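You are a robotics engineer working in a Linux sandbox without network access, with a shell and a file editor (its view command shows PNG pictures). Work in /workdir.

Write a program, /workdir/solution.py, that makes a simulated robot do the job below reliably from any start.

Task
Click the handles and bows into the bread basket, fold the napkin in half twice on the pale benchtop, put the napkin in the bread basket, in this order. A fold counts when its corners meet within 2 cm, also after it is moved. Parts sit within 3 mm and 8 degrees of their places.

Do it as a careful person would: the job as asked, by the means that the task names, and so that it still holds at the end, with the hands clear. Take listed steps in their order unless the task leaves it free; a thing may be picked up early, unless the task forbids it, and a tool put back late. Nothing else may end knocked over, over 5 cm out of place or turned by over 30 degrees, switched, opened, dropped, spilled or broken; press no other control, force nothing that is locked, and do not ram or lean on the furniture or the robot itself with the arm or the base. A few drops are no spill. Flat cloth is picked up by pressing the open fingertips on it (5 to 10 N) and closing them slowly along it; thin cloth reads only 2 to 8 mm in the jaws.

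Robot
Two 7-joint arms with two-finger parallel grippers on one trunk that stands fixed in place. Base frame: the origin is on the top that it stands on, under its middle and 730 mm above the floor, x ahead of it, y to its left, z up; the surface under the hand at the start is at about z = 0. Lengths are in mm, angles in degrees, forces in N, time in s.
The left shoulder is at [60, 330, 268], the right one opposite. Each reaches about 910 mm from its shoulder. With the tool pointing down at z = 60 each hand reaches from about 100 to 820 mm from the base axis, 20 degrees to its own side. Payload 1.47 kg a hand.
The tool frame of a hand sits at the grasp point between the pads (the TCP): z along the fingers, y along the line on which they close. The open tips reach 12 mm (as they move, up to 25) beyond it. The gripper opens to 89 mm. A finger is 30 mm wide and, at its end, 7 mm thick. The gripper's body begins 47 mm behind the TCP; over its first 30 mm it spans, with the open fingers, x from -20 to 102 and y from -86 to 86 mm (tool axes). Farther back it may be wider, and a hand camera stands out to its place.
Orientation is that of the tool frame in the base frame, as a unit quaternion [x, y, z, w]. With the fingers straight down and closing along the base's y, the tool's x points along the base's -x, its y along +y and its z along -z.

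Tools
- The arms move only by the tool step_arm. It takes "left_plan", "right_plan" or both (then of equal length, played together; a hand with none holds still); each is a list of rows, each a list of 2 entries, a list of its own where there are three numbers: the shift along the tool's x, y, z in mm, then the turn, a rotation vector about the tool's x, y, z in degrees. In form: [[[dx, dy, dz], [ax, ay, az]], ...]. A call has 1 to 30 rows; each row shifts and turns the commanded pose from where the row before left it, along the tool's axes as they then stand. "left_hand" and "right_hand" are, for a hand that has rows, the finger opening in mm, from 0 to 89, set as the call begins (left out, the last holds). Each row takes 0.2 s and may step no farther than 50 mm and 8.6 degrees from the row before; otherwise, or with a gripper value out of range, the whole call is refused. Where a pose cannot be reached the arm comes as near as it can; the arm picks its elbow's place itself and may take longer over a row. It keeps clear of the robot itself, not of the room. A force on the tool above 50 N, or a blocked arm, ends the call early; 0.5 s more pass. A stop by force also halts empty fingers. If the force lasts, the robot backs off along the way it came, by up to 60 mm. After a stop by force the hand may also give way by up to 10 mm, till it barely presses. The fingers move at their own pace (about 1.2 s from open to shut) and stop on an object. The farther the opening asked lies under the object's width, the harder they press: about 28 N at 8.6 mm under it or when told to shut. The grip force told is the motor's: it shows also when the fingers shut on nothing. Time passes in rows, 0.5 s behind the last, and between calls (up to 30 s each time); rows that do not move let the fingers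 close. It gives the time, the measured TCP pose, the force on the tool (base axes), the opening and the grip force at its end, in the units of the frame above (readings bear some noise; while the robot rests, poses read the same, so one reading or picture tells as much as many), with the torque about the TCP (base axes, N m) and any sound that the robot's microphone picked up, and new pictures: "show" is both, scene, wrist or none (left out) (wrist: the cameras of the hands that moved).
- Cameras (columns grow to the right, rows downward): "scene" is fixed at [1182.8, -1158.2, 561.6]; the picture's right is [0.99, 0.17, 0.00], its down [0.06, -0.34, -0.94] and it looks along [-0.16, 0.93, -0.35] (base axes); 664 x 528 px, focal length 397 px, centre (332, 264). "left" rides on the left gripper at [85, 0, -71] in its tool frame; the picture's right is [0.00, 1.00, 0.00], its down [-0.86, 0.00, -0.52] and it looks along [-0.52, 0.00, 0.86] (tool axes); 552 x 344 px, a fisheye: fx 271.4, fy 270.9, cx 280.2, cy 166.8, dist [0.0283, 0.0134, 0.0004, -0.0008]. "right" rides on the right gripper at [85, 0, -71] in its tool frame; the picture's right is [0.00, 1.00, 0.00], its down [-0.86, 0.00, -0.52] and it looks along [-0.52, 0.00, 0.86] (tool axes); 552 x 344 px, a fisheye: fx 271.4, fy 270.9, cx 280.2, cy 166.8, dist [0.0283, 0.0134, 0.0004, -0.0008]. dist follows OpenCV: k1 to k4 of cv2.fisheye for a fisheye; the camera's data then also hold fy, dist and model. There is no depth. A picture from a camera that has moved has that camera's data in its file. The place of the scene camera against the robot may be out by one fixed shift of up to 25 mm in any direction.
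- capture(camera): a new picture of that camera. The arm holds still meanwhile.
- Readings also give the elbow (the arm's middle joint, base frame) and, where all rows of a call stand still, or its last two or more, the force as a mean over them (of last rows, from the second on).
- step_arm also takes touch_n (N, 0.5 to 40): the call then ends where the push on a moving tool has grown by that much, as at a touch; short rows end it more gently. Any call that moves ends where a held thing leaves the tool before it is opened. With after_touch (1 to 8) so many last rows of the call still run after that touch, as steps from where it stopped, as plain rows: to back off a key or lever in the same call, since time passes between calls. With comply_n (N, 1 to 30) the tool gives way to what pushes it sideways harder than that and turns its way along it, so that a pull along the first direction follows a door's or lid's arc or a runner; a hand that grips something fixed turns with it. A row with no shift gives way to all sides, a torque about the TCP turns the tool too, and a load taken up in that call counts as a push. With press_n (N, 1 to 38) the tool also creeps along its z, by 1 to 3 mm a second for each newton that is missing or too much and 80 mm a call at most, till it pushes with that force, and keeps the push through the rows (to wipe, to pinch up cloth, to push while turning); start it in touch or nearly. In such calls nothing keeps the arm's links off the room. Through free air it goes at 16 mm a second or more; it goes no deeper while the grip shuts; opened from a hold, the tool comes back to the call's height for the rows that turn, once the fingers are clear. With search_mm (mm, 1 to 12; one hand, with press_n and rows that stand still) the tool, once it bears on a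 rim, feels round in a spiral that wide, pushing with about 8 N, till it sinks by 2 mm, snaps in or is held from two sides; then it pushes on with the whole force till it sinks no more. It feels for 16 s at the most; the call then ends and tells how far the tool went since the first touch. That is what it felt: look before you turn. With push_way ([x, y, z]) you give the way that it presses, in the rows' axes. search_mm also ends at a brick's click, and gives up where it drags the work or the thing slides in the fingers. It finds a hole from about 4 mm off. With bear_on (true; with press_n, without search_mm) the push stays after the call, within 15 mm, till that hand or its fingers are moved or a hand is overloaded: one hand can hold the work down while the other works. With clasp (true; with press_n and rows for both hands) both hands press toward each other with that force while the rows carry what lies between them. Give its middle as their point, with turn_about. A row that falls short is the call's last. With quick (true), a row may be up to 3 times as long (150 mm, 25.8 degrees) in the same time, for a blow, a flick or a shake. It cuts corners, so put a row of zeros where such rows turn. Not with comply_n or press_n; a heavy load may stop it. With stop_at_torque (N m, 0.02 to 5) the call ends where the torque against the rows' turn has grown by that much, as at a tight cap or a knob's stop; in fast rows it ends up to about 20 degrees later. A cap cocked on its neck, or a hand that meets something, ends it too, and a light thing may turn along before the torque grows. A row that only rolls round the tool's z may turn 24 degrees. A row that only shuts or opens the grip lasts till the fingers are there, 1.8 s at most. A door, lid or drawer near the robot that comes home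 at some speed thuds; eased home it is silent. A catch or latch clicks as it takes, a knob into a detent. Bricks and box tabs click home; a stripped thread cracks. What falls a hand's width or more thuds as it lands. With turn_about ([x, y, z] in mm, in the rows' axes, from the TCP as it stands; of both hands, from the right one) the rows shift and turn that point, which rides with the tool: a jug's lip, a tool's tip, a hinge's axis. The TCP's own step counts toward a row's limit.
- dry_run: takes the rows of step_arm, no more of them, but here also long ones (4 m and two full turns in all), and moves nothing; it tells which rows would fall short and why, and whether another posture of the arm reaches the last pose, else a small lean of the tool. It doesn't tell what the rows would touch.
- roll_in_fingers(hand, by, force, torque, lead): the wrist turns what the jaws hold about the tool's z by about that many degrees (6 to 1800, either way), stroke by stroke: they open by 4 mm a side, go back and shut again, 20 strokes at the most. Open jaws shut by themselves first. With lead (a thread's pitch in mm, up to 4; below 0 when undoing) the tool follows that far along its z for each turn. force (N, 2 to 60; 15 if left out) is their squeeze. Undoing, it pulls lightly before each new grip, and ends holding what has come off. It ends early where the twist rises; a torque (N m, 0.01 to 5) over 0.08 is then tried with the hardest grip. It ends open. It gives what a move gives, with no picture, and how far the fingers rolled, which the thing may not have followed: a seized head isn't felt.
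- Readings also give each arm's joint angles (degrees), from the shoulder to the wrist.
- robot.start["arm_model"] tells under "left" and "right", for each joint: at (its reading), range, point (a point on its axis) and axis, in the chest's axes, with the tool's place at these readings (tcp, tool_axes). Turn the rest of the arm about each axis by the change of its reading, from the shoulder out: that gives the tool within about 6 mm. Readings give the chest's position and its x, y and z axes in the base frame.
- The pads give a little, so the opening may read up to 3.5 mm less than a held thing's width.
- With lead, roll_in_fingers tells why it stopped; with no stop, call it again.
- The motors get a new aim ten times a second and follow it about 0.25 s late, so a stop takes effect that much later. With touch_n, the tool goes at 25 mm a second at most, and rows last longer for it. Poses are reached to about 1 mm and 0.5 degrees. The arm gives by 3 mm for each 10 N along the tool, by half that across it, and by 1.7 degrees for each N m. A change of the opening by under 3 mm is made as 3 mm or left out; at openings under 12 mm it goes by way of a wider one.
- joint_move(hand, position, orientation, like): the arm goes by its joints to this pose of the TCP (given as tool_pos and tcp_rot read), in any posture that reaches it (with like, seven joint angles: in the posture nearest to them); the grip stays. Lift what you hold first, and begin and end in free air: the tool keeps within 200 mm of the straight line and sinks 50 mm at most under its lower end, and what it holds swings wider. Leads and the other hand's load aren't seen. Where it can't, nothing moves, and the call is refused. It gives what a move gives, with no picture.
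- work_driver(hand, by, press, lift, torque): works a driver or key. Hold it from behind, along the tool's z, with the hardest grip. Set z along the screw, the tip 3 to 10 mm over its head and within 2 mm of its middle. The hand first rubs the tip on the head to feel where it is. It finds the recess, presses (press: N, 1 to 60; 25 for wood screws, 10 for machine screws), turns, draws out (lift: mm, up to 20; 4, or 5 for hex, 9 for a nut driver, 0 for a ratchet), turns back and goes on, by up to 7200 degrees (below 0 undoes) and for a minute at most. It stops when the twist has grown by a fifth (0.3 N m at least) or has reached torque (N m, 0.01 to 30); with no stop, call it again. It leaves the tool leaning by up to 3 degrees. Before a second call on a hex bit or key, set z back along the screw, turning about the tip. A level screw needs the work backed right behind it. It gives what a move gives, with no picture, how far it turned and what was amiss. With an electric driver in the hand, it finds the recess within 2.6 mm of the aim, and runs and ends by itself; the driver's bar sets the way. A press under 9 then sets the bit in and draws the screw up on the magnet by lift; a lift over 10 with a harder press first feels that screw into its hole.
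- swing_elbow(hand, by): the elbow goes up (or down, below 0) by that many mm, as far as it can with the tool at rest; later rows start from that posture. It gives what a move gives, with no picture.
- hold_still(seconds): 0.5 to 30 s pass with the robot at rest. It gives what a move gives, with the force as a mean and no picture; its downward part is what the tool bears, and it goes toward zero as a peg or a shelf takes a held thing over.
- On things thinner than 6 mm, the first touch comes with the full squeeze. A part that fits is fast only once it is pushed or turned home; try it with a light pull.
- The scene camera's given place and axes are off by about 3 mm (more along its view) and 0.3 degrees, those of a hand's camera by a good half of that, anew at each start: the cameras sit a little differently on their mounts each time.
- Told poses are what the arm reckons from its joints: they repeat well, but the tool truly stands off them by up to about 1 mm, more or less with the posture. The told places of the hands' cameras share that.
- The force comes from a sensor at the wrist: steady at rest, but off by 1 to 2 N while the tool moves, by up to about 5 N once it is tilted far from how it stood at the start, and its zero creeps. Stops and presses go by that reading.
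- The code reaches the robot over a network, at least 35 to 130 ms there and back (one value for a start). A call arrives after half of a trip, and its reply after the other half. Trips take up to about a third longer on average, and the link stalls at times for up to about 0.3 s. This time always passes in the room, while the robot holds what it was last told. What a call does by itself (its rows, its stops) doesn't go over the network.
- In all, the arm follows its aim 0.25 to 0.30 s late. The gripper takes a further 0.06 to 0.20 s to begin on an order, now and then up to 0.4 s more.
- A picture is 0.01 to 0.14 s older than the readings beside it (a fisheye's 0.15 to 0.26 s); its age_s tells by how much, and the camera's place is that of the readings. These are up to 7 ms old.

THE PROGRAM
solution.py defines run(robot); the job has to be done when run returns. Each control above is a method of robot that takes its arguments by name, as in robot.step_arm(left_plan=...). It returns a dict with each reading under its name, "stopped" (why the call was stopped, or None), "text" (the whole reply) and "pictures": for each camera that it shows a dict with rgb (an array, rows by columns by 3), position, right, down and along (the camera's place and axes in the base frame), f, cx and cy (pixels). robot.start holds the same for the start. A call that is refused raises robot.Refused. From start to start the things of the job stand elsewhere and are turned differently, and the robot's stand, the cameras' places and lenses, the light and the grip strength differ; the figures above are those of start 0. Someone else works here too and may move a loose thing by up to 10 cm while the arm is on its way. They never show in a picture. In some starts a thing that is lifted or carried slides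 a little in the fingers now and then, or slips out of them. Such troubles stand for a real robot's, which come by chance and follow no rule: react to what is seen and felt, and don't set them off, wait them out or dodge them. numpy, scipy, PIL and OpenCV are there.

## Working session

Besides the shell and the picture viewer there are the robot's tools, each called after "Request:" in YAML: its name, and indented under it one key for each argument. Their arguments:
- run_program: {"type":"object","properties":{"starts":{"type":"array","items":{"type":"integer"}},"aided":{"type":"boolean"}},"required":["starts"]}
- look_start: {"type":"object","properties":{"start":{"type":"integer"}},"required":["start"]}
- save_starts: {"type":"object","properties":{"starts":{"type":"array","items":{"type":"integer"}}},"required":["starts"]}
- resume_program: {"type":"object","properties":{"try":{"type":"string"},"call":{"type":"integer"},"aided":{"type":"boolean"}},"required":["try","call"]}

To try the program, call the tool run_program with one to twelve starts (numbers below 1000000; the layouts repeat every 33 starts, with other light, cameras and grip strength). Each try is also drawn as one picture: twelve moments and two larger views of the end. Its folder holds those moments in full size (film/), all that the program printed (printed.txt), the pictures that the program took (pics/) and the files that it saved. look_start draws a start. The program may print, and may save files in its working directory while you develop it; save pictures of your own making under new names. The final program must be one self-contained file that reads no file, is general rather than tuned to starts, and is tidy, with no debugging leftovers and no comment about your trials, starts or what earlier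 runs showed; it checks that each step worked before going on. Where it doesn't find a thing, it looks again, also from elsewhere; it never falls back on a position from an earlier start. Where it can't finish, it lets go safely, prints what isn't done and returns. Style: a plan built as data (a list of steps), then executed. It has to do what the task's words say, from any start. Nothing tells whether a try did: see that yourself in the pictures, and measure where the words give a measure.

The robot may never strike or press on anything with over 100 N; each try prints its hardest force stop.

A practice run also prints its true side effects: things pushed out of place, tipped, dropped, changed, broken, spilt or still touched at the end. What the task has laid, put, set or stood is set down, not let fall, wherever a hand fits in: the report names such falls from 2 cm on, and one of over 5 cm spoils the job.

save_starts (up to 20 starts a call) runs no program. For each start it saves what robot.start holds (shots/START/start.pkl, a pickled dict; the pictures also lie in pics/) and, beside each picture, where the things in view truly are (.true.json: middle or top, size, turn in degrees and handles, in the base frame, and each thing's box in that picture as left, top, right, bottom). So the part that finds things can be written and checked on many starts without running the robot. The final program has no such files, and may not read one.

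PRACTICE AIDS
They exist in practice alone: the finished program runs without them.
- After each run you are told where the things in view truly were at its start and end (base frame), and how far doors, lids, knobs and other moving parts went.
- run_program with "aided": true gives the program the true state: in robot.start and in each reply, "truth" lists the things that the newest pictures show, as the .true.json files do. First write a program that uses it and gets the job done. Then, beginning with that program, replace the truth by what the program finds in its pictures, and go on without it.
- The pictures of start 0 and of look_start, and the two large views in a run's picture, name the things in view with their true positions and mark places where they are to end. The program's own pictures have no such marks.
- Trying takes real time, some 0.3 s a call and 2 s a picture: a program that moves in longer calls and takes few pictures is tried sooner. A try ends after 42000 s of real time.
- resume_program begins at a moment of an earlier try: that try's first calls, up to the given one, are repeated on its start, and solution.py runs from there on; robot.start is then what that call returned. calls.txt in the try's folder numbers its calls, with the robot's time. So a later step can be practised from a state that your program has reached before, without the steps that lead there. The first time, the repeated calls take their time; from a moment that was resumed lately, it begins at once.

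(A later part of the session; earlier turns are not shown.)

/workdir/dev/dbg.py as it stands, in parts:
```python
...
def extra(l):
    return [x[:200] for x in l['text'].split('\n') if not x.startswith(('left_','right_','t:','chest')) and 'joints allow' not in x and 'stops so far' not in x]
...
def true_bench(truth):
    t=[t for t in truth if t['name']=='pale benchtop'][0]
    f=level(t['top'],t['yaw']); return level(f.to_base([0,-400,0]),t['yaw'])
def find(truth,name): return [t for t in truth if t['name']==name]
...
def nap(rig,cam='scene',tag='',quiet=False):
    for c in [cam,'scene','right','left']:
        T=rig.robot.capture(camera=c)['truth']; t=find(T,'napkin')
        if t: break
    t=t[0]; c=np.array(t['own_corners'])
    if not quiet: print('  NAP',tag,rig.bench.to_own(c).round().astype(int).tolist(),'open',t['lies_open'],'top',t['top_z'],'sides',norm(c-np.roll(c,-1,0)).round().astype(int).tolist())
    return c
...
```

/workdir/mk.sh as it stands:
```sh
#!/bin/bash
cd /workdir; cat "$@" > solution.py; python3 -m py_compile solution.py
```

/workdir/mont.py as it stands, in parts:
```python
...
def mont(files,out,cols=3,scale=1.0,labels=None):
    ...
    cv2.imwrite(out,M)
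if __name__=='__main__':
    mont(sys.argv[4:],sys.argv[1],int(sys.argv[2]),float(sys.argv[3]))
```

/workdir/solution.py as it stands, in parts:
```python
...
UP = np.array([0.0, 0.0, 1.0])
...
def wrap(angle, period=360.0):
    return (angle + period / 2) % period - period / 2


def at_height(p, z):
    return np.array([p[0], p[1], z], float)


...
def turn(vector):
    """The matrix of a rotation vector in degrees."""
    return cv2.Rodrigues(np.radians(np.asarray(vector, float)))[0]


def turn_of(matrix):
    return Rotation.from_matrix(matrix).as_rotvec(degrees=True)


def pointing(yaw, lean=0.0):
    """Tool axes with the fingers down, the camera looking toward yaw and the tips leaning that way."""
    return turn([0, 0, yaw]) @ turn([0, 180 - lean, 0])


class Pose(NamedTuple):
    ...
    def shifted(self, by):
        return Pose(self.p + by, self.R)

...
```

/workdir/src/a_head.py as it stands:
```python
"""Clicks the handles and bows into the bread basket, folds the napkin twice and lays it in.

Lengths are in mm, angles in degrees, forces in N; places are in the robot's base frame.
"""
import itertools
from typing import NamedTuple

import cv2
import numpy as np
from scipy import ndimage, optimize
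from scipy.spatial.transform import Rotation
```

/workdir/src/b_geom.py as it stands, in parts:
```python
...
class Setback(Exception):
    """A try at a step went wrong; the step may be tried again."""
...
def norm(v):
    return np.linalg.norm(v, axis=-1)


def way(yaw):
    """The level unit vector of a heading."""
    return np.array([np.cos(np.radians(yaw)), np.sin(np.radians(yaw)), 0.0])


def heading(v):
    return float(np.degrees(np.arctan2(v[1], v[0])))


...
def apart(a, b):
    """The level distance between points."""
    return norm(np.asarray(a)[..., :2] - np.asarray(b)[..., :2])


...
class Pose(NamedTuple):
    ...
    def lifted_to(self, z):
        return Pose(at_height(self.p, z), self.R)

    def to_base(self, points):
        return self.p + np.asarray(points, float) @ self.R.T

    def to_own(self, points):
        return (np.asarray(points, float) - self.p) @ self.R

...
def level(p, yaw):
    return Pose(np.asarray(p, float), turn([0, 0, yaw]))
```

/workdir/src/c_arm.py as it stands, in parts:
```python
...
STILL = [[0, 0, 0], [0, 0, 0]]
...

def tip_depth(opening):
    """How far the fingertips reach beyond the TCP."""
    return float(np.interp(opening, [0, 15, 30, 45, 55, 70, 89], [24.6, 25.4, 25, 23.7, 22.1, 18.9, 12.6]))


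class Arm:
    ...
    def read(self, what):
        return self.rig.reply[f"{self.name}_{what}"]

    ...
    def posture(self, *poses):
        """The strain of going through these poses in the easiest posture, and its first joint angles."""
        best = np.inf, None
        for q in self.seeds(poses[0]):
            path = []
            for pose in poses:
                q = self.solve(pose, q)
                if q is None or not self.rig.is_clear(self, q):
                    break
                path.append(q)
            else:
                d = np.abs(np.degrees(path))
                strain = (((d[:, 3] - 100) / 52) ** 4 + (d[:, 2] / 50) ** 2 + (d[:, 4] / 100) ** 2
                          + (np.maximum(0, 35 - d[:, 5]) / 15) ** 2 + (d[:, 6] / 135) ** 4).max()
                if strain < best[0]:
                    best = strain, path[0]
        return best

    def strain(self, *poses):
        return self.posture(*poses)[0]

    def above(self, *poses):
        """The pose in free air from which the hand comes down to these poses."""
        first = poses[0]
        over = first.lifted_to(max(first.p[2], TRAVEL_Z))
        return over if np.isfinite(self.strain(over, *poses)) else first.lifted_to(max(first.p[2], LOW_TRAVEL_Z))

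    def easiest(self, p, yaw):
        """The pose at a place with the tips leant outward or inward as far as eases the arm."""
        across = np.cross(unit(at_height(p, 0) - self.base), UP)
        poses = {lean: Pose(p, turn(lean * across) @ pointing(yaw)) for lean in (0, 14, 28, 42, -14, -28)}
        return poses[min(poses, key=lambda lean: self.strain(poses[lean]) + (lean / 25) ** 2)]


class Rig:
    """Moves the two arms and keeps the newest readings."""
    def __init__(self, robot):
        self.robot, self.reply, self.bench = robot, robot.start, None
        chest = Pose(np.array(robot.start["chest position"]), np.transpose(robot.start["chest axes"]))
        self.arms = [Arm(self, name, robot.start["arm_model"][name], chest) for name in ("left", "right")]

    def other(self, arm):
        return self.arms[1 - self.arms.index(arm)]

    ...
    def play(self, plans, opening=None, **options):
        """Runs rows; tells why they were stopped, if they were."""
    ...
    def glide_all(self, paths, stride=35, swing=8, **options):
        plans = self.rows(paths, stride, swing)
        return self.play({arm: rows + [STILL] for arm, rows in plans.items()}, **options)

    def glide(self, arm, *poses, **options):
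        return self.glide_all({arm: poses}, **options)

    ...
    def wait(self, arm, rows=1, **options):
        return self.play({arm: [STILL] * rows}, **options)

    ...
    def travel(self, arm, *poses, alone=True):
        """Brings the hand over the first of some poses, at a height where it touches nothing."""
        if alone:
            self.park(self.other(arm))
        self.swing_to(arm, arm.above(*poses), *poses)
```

View /workdir/v/a.png

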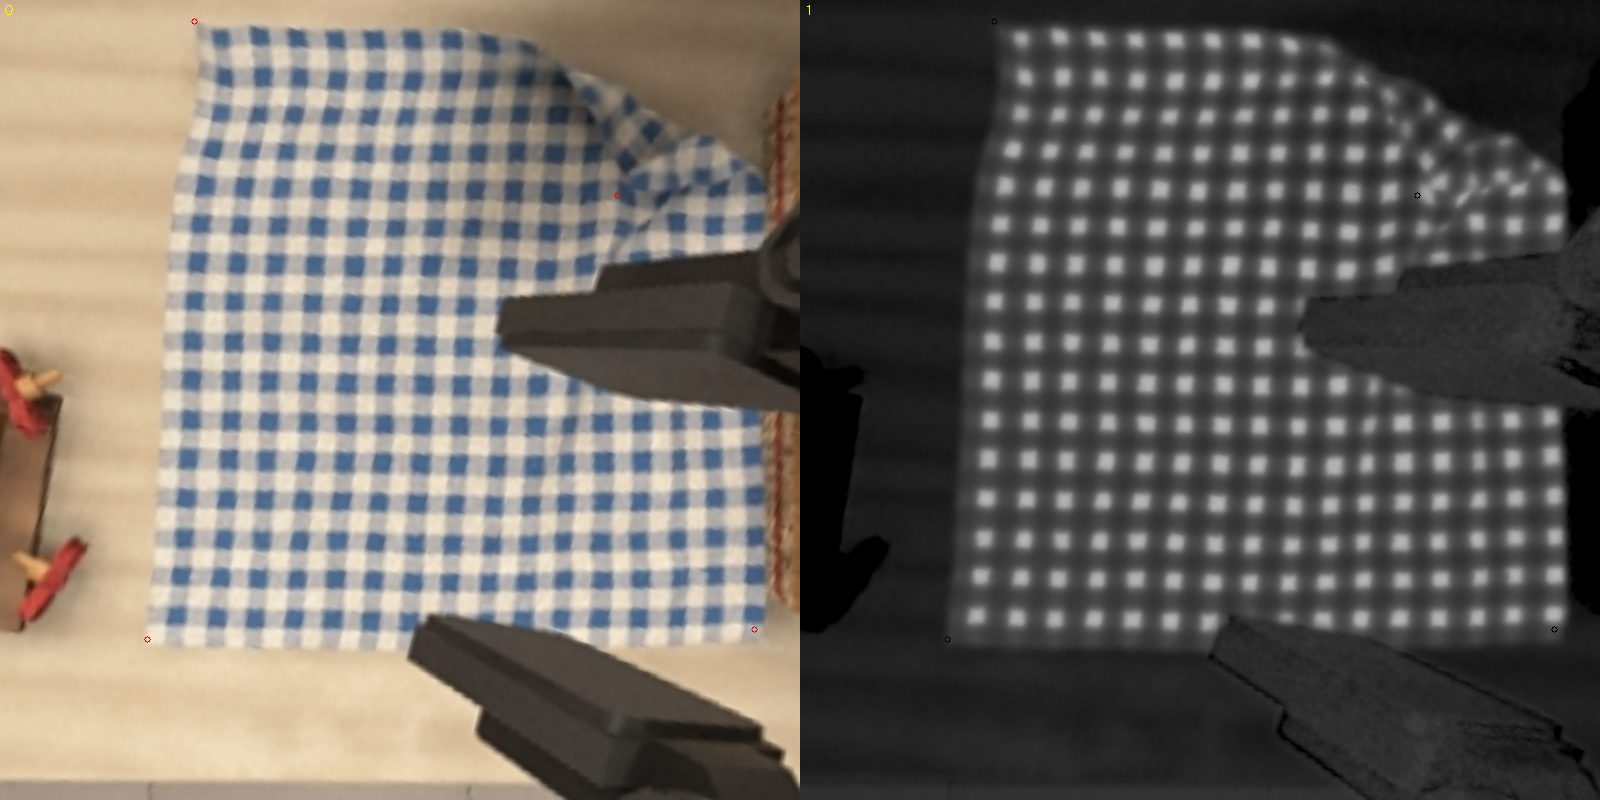

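```bash
cd /workdir && cat > src/d_view.py <<'E'
# ---------------------------------------------------------------- pictures

CAMERA_AT = np.array([85.0, 0.0, -71.0])    # a hand's camera in its tool frame
CAMERA_TILT = 31                            # its view leans this far from the fingers' way
HAND_IN_VIEW = np.array([[-0.235, 0.09], [0.235, 0.09], [0.42, 0.42], [0.8, 0.6], [0.8, 0.7],
                         [-0.8, 0.7], [-0.8, 0.6], [-0.42, 0.42]]) * [1.25, 1]   # in focal lengths


class View:
    """A hand camera's picture with its place."""

    def __init__(self, picture):
        self.rgb = picture["rgb"].astype(np.float32)
        self.eye = Pose(np.array(picture["position"], float),
                        np.transpose([picture["right"], picture["down"], picture["along"]]))
        self.focal = np.array([picture["f"], picture.get("fy", picture["f"])])
        self.centre = np.array([picture["cx"], picture["cy"]])
        self.dist = picture["dist"]
        free = np.ones(self.rgb.shape[:2], np.float32)
        self.free = cv2.fillPoly(free, [(HAND_IN_VIEW * self.focal + self.centre).astype(np.int32)], 0)

    def spread(self, angle):
        return 1 + sum(k * angle ** (2 * i + 2) for i, k in enumerate(self.dist))

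    def pixels(self, points):
        own = self.eye.to_own(points)
        off = norm(own[..., :2]) + 1e-9
        angle = np.arctan2(off, own[..., 2])
        return self.centre + self.focal * own[..., :2] * (angle * self.spread(angle) / off)[..., None]

    def rays(self, pixels):
        flat = (np.asarray(pixels, float) - self.centre) / self.focal
        off = angle = norm(flat) + 1e-9
        for _ in range(6):
            angle = off / self.spread(angle)
        own = np.concatenate([flat * (np.sin(angle) / off)[..., None], np.cos(angle)[..., None]], -1)
        return own @ self.eye.R.T

    def on_level(self, pixels, z):
        rays = self.rays(pixels)
        return self.eye.p + rays * ((z - self.eye.p[2]) / np.minimum(rays[..., 2:], -1e-3))

    def sample(self, points, image=None):
        """The picture's values at a grid of points; zero outside it."""
        at = self.pixels(points).astype(np.float32)
        return cv2.remap(self.rgb if image is None else image, at[..., 0], at[..., 1], cv2.INTER_LINEAR)


class Plan:
    """A level grid of points, for redrawing views as seen from straight above."""

    def __init__(self, frame, size, cell):
        self.frame, self.cell = frame, cell
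        self.half = np.array(size) / 2
        x, y = np.meshgrid(*(np.arange(-h, h + cell / 2, cell) for h in self.half))
        self.points = frame.to_base(np.dstack([x, y, 0 * x]))

    def place(self, column_row):
        flat = np.asarray(column_row, float) * self.cell - self.half
        return self.frame.to_base(np.concatenate([flat, 0 * flat[..., :1]], -1))

    def index(self, points):
        return (self.frame.to_own(points)[..., :2] + self.half) / self.cell

    def disc(self, radius):
        size = 2 * round(radius / self.cell) + 1
        return cv2.getStructuringElement(cv2.MORPH_ELLIPSE, (size, size))

    def grow(self, mask, radius):
        change = cv2.dilate if radius > 0 else cv2.erode
        return change(mask.astype(np.uint8), self.disc(abs(radius))) > 0

    def draw(self, views):
        """Each point's colour from the view that is nearest to it, and where any view shows it."""
        rgb, best = np.zeros(self.points.shape, np.float32), np.full(self.points.shape[:2], np.inf)
        for view in views:
            far = np.where(view.sample(self.points, view.free) > 0.99, norm(self.points - view.eye.p), np.inf)
            rgb[far < best] = view.sample(self.points)[far < best]
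            best = np.minimum(best, far)
        return rgb, np.isfinite(best)


def log_ratio(rgb, over, under):
    return np.log((rgb[..., over] + 6) / (rgb[..., under] + 6))


def blur(image, sigma):
    return cv2.GaussianBlur(np.asarray(image, np.float32), (0, 0), sigma)


def largest(mask):
    labels, count = ndimage.label(mask)
    return labels == 1 + np.argmax(np.bincount(labels.ravel(), minlength=2)[1:]) if count else mask


E
cat > src/e_napsee.py <<'E'
# ---------------------------------------------------------------- seeing the napkin

NAPKIN = 306              # its side
CHECK = NAPKIN / 32       # the side of a square of its gingham


class Corner(NamedTuple):
    p: np.ndarray
    inward: float         # heading of the line that halves it
    parity: int           # neighbouring corners differ in it
    score: float


class Cloth:
    """The napkin's outline and corners, as some views show them."""

    def __init__(self, views, frame, size=(620, 620), cell=1.5):
        self.plan = plan = Plan(frame.lifted_to(2), size, cell)
        rgb, self.seen = plan.draw(views)
        blue = blur(log_ratio(rgb, 2, 0), 0.7)
        dots = np.where(plan.grow(self.seen, -4), blur(blue, 2.5 / cell) - blur(blue, 7 / cell), 0)
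        lit = rgb.sum(-1) > 0.22 * np.median(rgb.sum(-1)[self.seen])
        dots = lit & (dots > 0.07) & (blue > np.median(blue[self.seen]) + 0.05) & (log_ratio(rgb, 2, 1) > -0.05)
        dots &= ~plan.grow(log_ratio(rgb, 0, 1) > np.median(log_ratio(rgb, 0, 1)[self.seen]) + 0.3, 7)
        core = largest(plan.grow(plan.grow(plan.grow(dots, 14), -26), 12))
        if core.sum() * cell ** 2 < 6000:
            raise Setback("the napkin is not in view")
        ring = plan.grow(core, 45) & ~plan.grow(core, 20) & self.seen & lit
        bench, dark = np.median(blue[ring]), np.percentile(blue[core], 88)
        self.tone = np.where(self.seen & lit & plan.grow(core, 25), (blue - bench) / (dark - bench), 0).clip(0, 1.1)
        pale = np.percentile(self.tone[plan.grow(core, -5)], 12)
        mask = largest(plan.grow(plan.grow((self.tone > max(0.55 * pale, 0.07)) | core, -3), 3))
        self.mask = ndimage.binary_fill_holes(plan.grow(plan.grow(mask, 8), -8))
        contour = max(cv2.findContours(self.mask.astype(np.uint8), cv2.RETR_EXTERNAL, cv2.CHAIN_APPROX_NONE)[0], key=len)
        self.outline = plan.place(contour[:, 0])
        self.area = self.mask.sum() * cell ** 2
        self.middle = plan.points[self.mask].mean(0)
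        self.whole = self.seen[plan.grow(self.mask, 8)].all() and not self.mask[[0, -1]].any() and not self.mask[:, [0, -1]].any()

    def corners(self):
        """The places where the outline and the checks look like a corner of the napkin, best first."""
        plan, reach = self.plan, round(30 / self.plan.cell)
        image = (np.sqrt(self.tone) * 0.5 + self.mask * 0.25 + self.tone * 0.25).astype(np.float32)
        x, y = np.meshgrid(*[np.arange(-reach, reach + 1) * plan.cell] * 2)
        best, kind = np.zeros(image.shape, np.float32), np.zeros(image.shape + (2,), int)
        padded = np.pad(image, reach)
        for angle, phases in itertools.product(range(0, 360, 8), itertools.product((0, 1), (0, 1))):
            sides = [x * way(angle + a)[0] + y * way(angle + a)[1] for a in (-45, 45)]
            a, b = ((side // CHECK + phase + 1) % 2 for side, phase in zip(sides, phases))
            model = blur((0.5 + 0.1 * (a + b) + 0.3 * a * b) * (sides[0] > 0) * (sides[1] > 0), 1.6 / plan.cell)
            weight = np.exp(-(np.hypot(sides[0] - 6, sides[1] - 6) / 21) ** 4).astype(np.float32)
            weight /= weight.sum()
            model = model - (model * weight).sum()
            if phases == (0, 0):
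                mean = cv2.matchTemplate(padded, weight, cv2.TM_CCORR)
                spread = np.sqrt(np.maximum(cv2.matchTemplate(padded ** 2, weight, cv2.TM_CCORR) - mean ** 2, 0.01))
            match = cv2.matchTemplate(padded, model * weight, cv2.TM_CCORR) / spread / np.sqrt((model ** 2 * weight).sum())
            kind[match > best] = angle, sum(phases) % 2
            best = np.maximum(best, match)
        best[~plan.grow(plan.grow(self.seen, -10) & self.mask, 8)] = 0
        peaks = np.argwhere((best == ndimage.maximum_filter(best, 2 * reach + 1)) & (best > 0.7))
        found = [Corner(plan.points[r, c], heading(plan.frame.R[:, 0]) + kind[r, c, 0], kind[r, c, 1], best[r, c]) for r, c in peaks]
        return sorted(found, key=lambda corner: -corner.score)


E
./mk.sh src/a_head.py src/b_geom.py src/c_arm.py src/d_view.py src/e_napsee.py dev/dbg.py && cat > /tmp/nv.py <<'E'
import pickle,glob,sys,numpy as np,cv2,time
sys.path.insert(0,'/workdir')
from solution import *; from mont import mont
def drawcloth(cl,views,cs,true=None):
    rgb,_=cl.plan.draw(views); im=np.clip(rgb[...,::-1]*170/np.median(rgb[cl.seen]),0,255).astype(np.uint8).copy()
    cv2.polylines(im,[cl.plan.index(cl.outline).round().astype(np.int32)],True,(0,200,0),1)
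    for k in cs:
        a=cl.plan.index(k.p).round().astype(int); b=cl.plan.index(k.p+25*way(k.inward)).round().astype(int)
        cv2.line(im,tuple(a),tuple(b),(0,0,255),1); cv2.putText(im,f'{k.score*100:.0f}/{k.parity}',tuple(a+[2,-3]),0,.38,(0,0,160),1)
    if true is not None:
        for i,p in enumerate(true): cv2.circle(im,tuple(cl.plan.index(p).round().astype(int)),2,(255,0,255),-1)
    return im
if __name__=='__main__':
  ims=[];lab=[]
  for f in sorted(glob.glob('runs/01[23]_start*/log.pkl')):
    L=pickle.load(open(f,'rb'))
    for e in L:
        if e['tag']=='napkin':
            t=[t for t in e['truth'] if t['name']=='napkin'][0]
            c=np.array(t['own_corners']); m=(c[0]+c[2])/2; V=[View(e['pic'])]
            t0=time.time()
            cl=Cloth(V,level(m,heading(c[0]-c[2])),(450,300)); cs=cl.corners()
            ims.append(drawcloth(cl,V,cs,c)); lab.append(f[9:-8]); 
            print(f[9:-8],round(time.time()-t0,1),[(int(apart(c,k.p).argmin()) if apart(c,k.p).min()<20 else '-',round(float(k.score),2)) for k in cs]); break
  mont(ims,'v/a.png',4,1.3,lab)
E
python3 /tmp/nv.py
```

```text
start13 0.3 [(3, 0.97), ('-', 0.96), (0, 0.91), ('-', 0.88), ('-', 0.86), ('-', 0.85), ('-', 0.84), ('-', 0.79), (1, 0.78)]
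start19 0.3 [(0, 0.97), ('-', 0.93), ('-', 0.9), ('-', 0.85), ('-', 0.84), ('-', 0.74)]
start21 0.3 [('-', 0.96), (3, 0.96), ('-', 0.92), ('-', 0.91), (1, 0.87), (0, 0.87), ('-', 0.85)]
start17 0.2 [(2, 0.98), (0, 0.97), ('-', 0.93), ('-', 0.91), ('-', 0.81), ('-', 0.77)]
start18 0.2 [(2, 0.98), ('-', 0.91), ('-', 0.91), ('-', 0.9), ('-', 0.88), ('-', 0.82), (3, 0.79)]
start2 0.2 [(3, 0.98), (2, 0.97), (0, 0.96), ('-', 0.96), ('-', 0.9), ('-', 0.82), ('-', 0.79)]
start20 0.2 [(2, 0.98), (3, 0.98), ('-', 0.94), ('-', 0.89), ('-', 0.89), ('-', 0.87), ('-', 0.81), ('-', 0.81), ('-', 0.78)]
start22 0.2 [(2, 0.98), ('-', 0.91), ('-', 0.9), (3, 0.86), ('-', 0.83)]
start26 0.3 [(0, 0.98), (2, 0.94), (3, 0.94), ('-', 0.94), ('-', 0.9), ('-', 0.86), (1, 0.75)]
start29 0.2 [(2, 0.98), ('-', 0.92), (3, 0.89), ('-', 0.88), ('-', 0.85), ('-', 0.8), ('-', 0.8)]
start3 0.3 [(2, 0.97), (0, 0.97), ('-', 0.88), (3, 0.87), ('-', 0.86), ('-', 0.8)]
start5 0.3 [(0, 0.97), (2, 0.97), (3, 0.95), ('-', 0.94), ('-', 0.94), ('-', 0.86), ('-', 0.77)]
start6 0.3 [(2, 0.99), ('-', 0.96), (0, 0.94), ('-', 0.87), ('-', 0.84), ('-', 0.83), ('-', 0.82), ('-', 0.77)]
start7 0.3 [(3, 0.98), (0, 0.96), (2, 0.93), ('-', 0.9), ('-', 0.89), ('-', 0.85)]
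```

View /workdir/v/a.png

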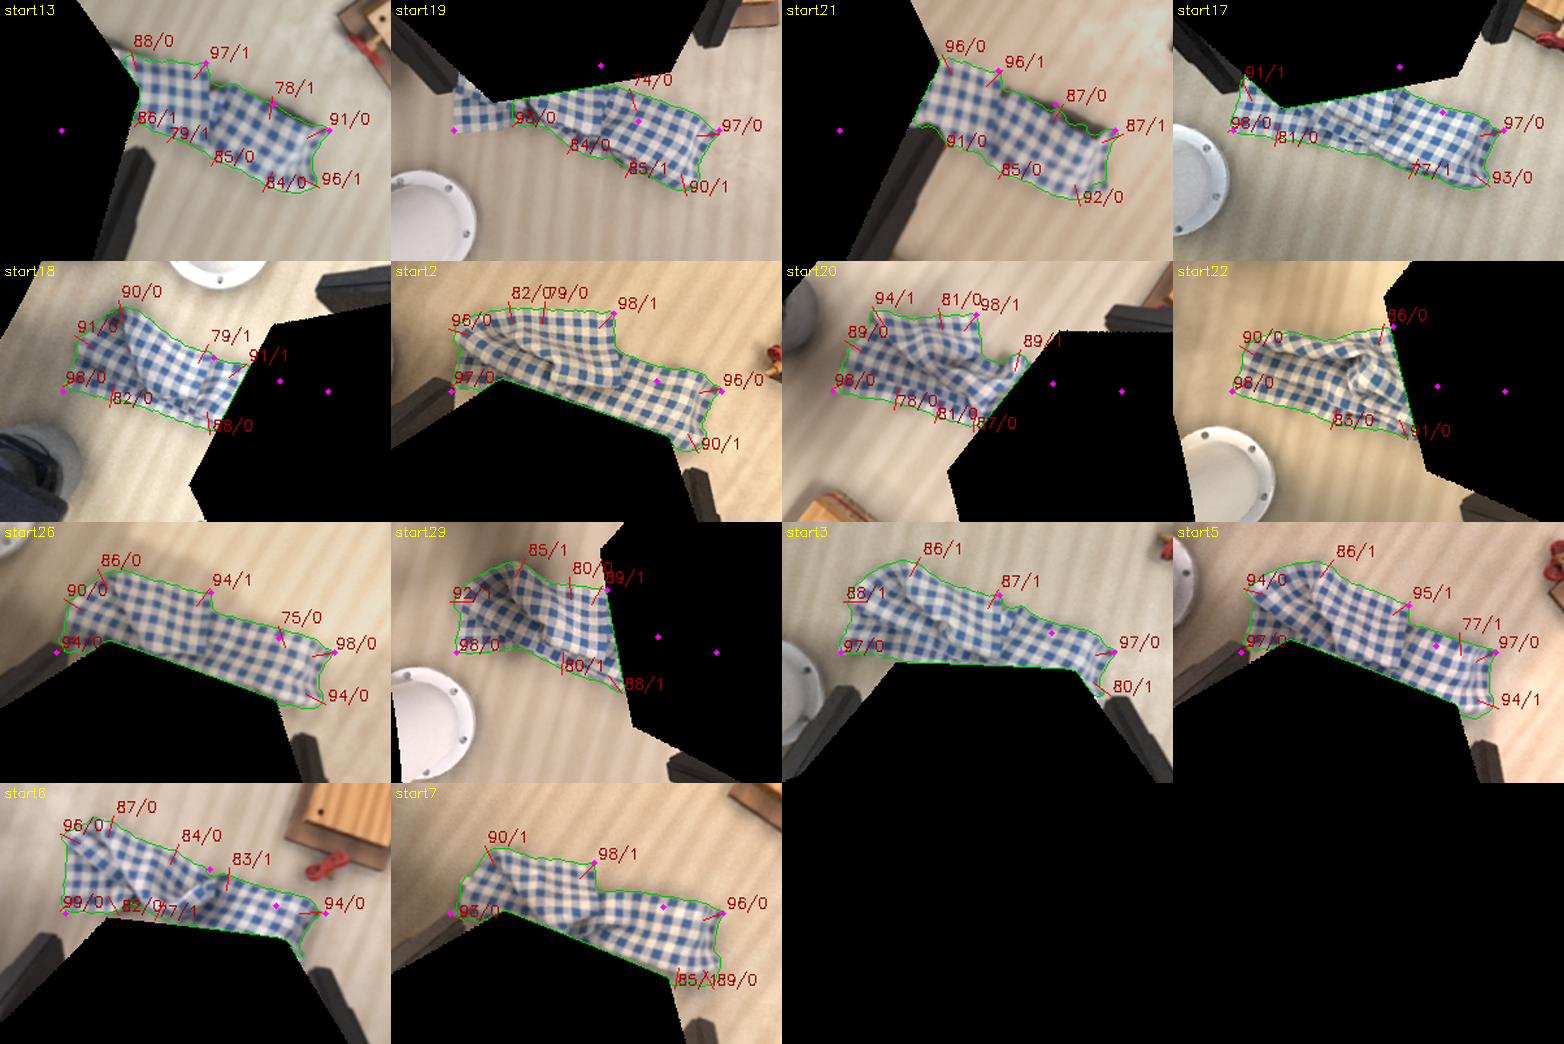

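```bash
cd /workdir && python3 - <<'E'
s=open('src/c_arm.py').read()
s=s.rstrip('\n')+'''

    def see(self, arm):
        return View(self.robot.capture(camera=arm.name)["pictures"][arm.name])

    def look(self, target, distance, arms=None, yaws=range(0, 360, 30), slants=(0, 15, 30), alone=True):
        """A view with the target in the middle of the picture's free part, from the easiest pose."""
        options = []
        for arm, yaw, slant in itertools.product(arms or self.arms, yaws, slants):
            R = pointing(yaw, slant - SIGHT)
            eye = target + distance * (np.cos(np.radians(slant)) * UP - np.sin(np.radians(slant)) * way(yaw))
            pose = Pose(eye - R @ CAMERA_AT, R)
            moving = 0.3 * (arm.parked and not self.other(arm).parked) + norm(turn_of(arm.pose.R.T @ R)) / 600
            options.append((arm.strain(pose) + abs(slant - slants[0]) / 25 + moving, arm, pose))
        for cost, arm, pose in sorted(options, key=lambda option: option[0])[:6]:
            if np.isfinite(cost):
                try:
                    self.travel(arm, pose, alone=alone)
                    return self.see(arm)
                except Setback:
                    continue
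        raise Setback(f"no hand can look at {target.round()}")


'''
s=s.replace('''def tip_depth''','''def between(*poses):
    """The poses with others put in between, so that no step is long."""
    steps = [poses[0]]
    for a, b in zip(poses, poses[1:]):
        spin = turn_of(a.R.T @ b.R)
        count = int(max(norm(b.p - a.p) / 130, norm(spin) / 50)) + 1
        steps += [Pose(a.p + (b.p - a.p) * i / count, a.R @ turn(spin * i / count)) for i in range(1, count + 1)]
    return steps


def tip_depth''',1)
s=s.replace("            for pose in poses:\n                q = self.solve","            for pose in between(*poses):\n                q = self.solve")
open('src/c_arm.py','w').write(s)
s=open('src/d_view.py').read()
s=s.replace("CAMERA_TILT = 31                            # its view leans this far from the fingers' way\n","SIGHT = 16                                  # the middle of its free view leans this far from the fingers' way\n")
open('src/d_view.py','w').write(s)
E
cat >> dev/dbg.py <<'E'
LOG=[]
def hook(rig):
    cap=rig.robot.capture
    def see(arm):
        r=cap(camera=arm.name); rig.truth=r.get('truth'); rig.pic=r['pictures'][arm.name]; return View(rig.pic)
    rig.see=see
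def keep(rig,tag,**kw):
    LOG.append(dict(tag=tag,pic=rig.pic,truth=rig.truth,t=rig.reply['t'],bench=tuple(rig.bench),**kw)); pickle.dump(LOG,open('log.pkl','wb'))
def tc(rig,tag=None):
    t=find(rig.truth,'napkin')[0]; c=np.array(t['own_corners'])
    if tag: print('  NAP',tag,rig.bench.to_own(c).round().astype(int).tolist(),t['lies_open'],'top',t['top_z'],'sides',norm(c-np.roll(c,-1,0)).round().astype(int).tolist())
    return c
E
cat > dev/cl.py <<'E'
def pinch(rig,arm,P,w=28,f=7,top=60):
    rig.reach(arm,P.shifted(UP*(top+8)),opening=w)
    rig.glide(arm,P.shifted(-4*UP),stride=5,touch_n=4)
    z=arm.pose.p[2]
    rig.wait(arm,2,opening=0,press_n=f)
    o=arm.opening
    rig.glide(arm,arm.pose.lifted_to(45),stride=10)
    print('  pinch',arm.name[0],'t',rig.reply['t'],'z',round(z,1),'o',o,'->',arm.opening,'g',arm.read('gripper_force'),extra(rig.reply) or '')
def release(rig,arms,w=45):
    rig.play({a:[STILL]*2 for a in arms},opening=w)
    rig.glide_all({a:[a.pose.shifted(70*UP)] for a in arms},stride=20)
def two_views(rig,m,tag):
    v1=rig.look(at_height(m,0),470); keep(rig,tag)
    arm=[a for a in rig.arms if not a.parked][0]
    y=heading(-arm.pose.R[:,0])
    v2=rig.look(at_height(m,0),420,yaws=[y+70,y-70,y+100,y-100]); keep(rig,tag)
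    return [v1,v2]
E
cat > dev/c3.py <<'E'
def run(robot):
    rig=Rig(robot); T=robot.start['truth']; rig.bench=true_bench(T); L,R=rig.arms; by=heading(rig.bench.R[:,0]); hook(rig)
    W=lambda u,v,z: rig.bench.to_base([u,v,z])
    m=np.array(find(T,'napkin')[0]['centre']) if find(T,'napkin') else W(0,350,0)
    V=two_views(rig,m,'start'); c=tc(rig,'start')
    cl=Cloth(V,level(m,0)); k=min(cl.corners(),key=lambda k:apart(k.p,c[0])); print('corner err',(k.p-c[0]).round(),round(k.score,2))
    opts=[]
    for arm in rig.arms:
      for d in (0,180):
        P=Pose(at_height(k.p+28*way(k.inward),25),pointing(k.inward+d))
        for a,b in [((-120,40),(120,280)),((120,40),(-120,280)),((120,280),(-130,30)),((-120,280),(130,30))]:
            A,B=W(*a,400),W(*b,45); y=heading(A-B)+d
            pts=[at_height((P.p+A)/2,430),A,at_height(A+0.25*(B-A),300),at_height(A+0.65*(B-A),150),B]
            y0=k.inward+d
            path=[P.lifted_to(200),arm.easiest(pts[0],y0+wrap(y-y0)/2)]+[arm.easiest(p,y) for p in pts[1:]]
            opts.append((arm.strain(P.lifted_to(190),P,*path),arm,P,path,(arm.name,d,a,b)))
    s,arm,P,path,what=min(opts,key=lambda o:o[0]); print(what,round(s,1))
    rig.travel(arm,P,*path); rig.see(arm); keep(rig,'close')
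    pinch(rig,arm,P)
    print(rig.glide(arm,*path[:3],stride=35),extra(rig.reply))
    print(rig.glide(arm,*path[3:],stride=25),extra(rig.reply))
    release(rig,[arm])
    two_views(rig,W(0,180,0),'kite'); tc(rig,'kite')
E
cat > mk.sh <<'E'
#!/bin/bash
cd /workdir; cat src/[a-y]_*.py "$@" > solution.py; python3 -m py_compile solution.py
E
./mk.sh dev/dbg.py dev/cl.py dev/c3.py
```

```text
(no output)
```

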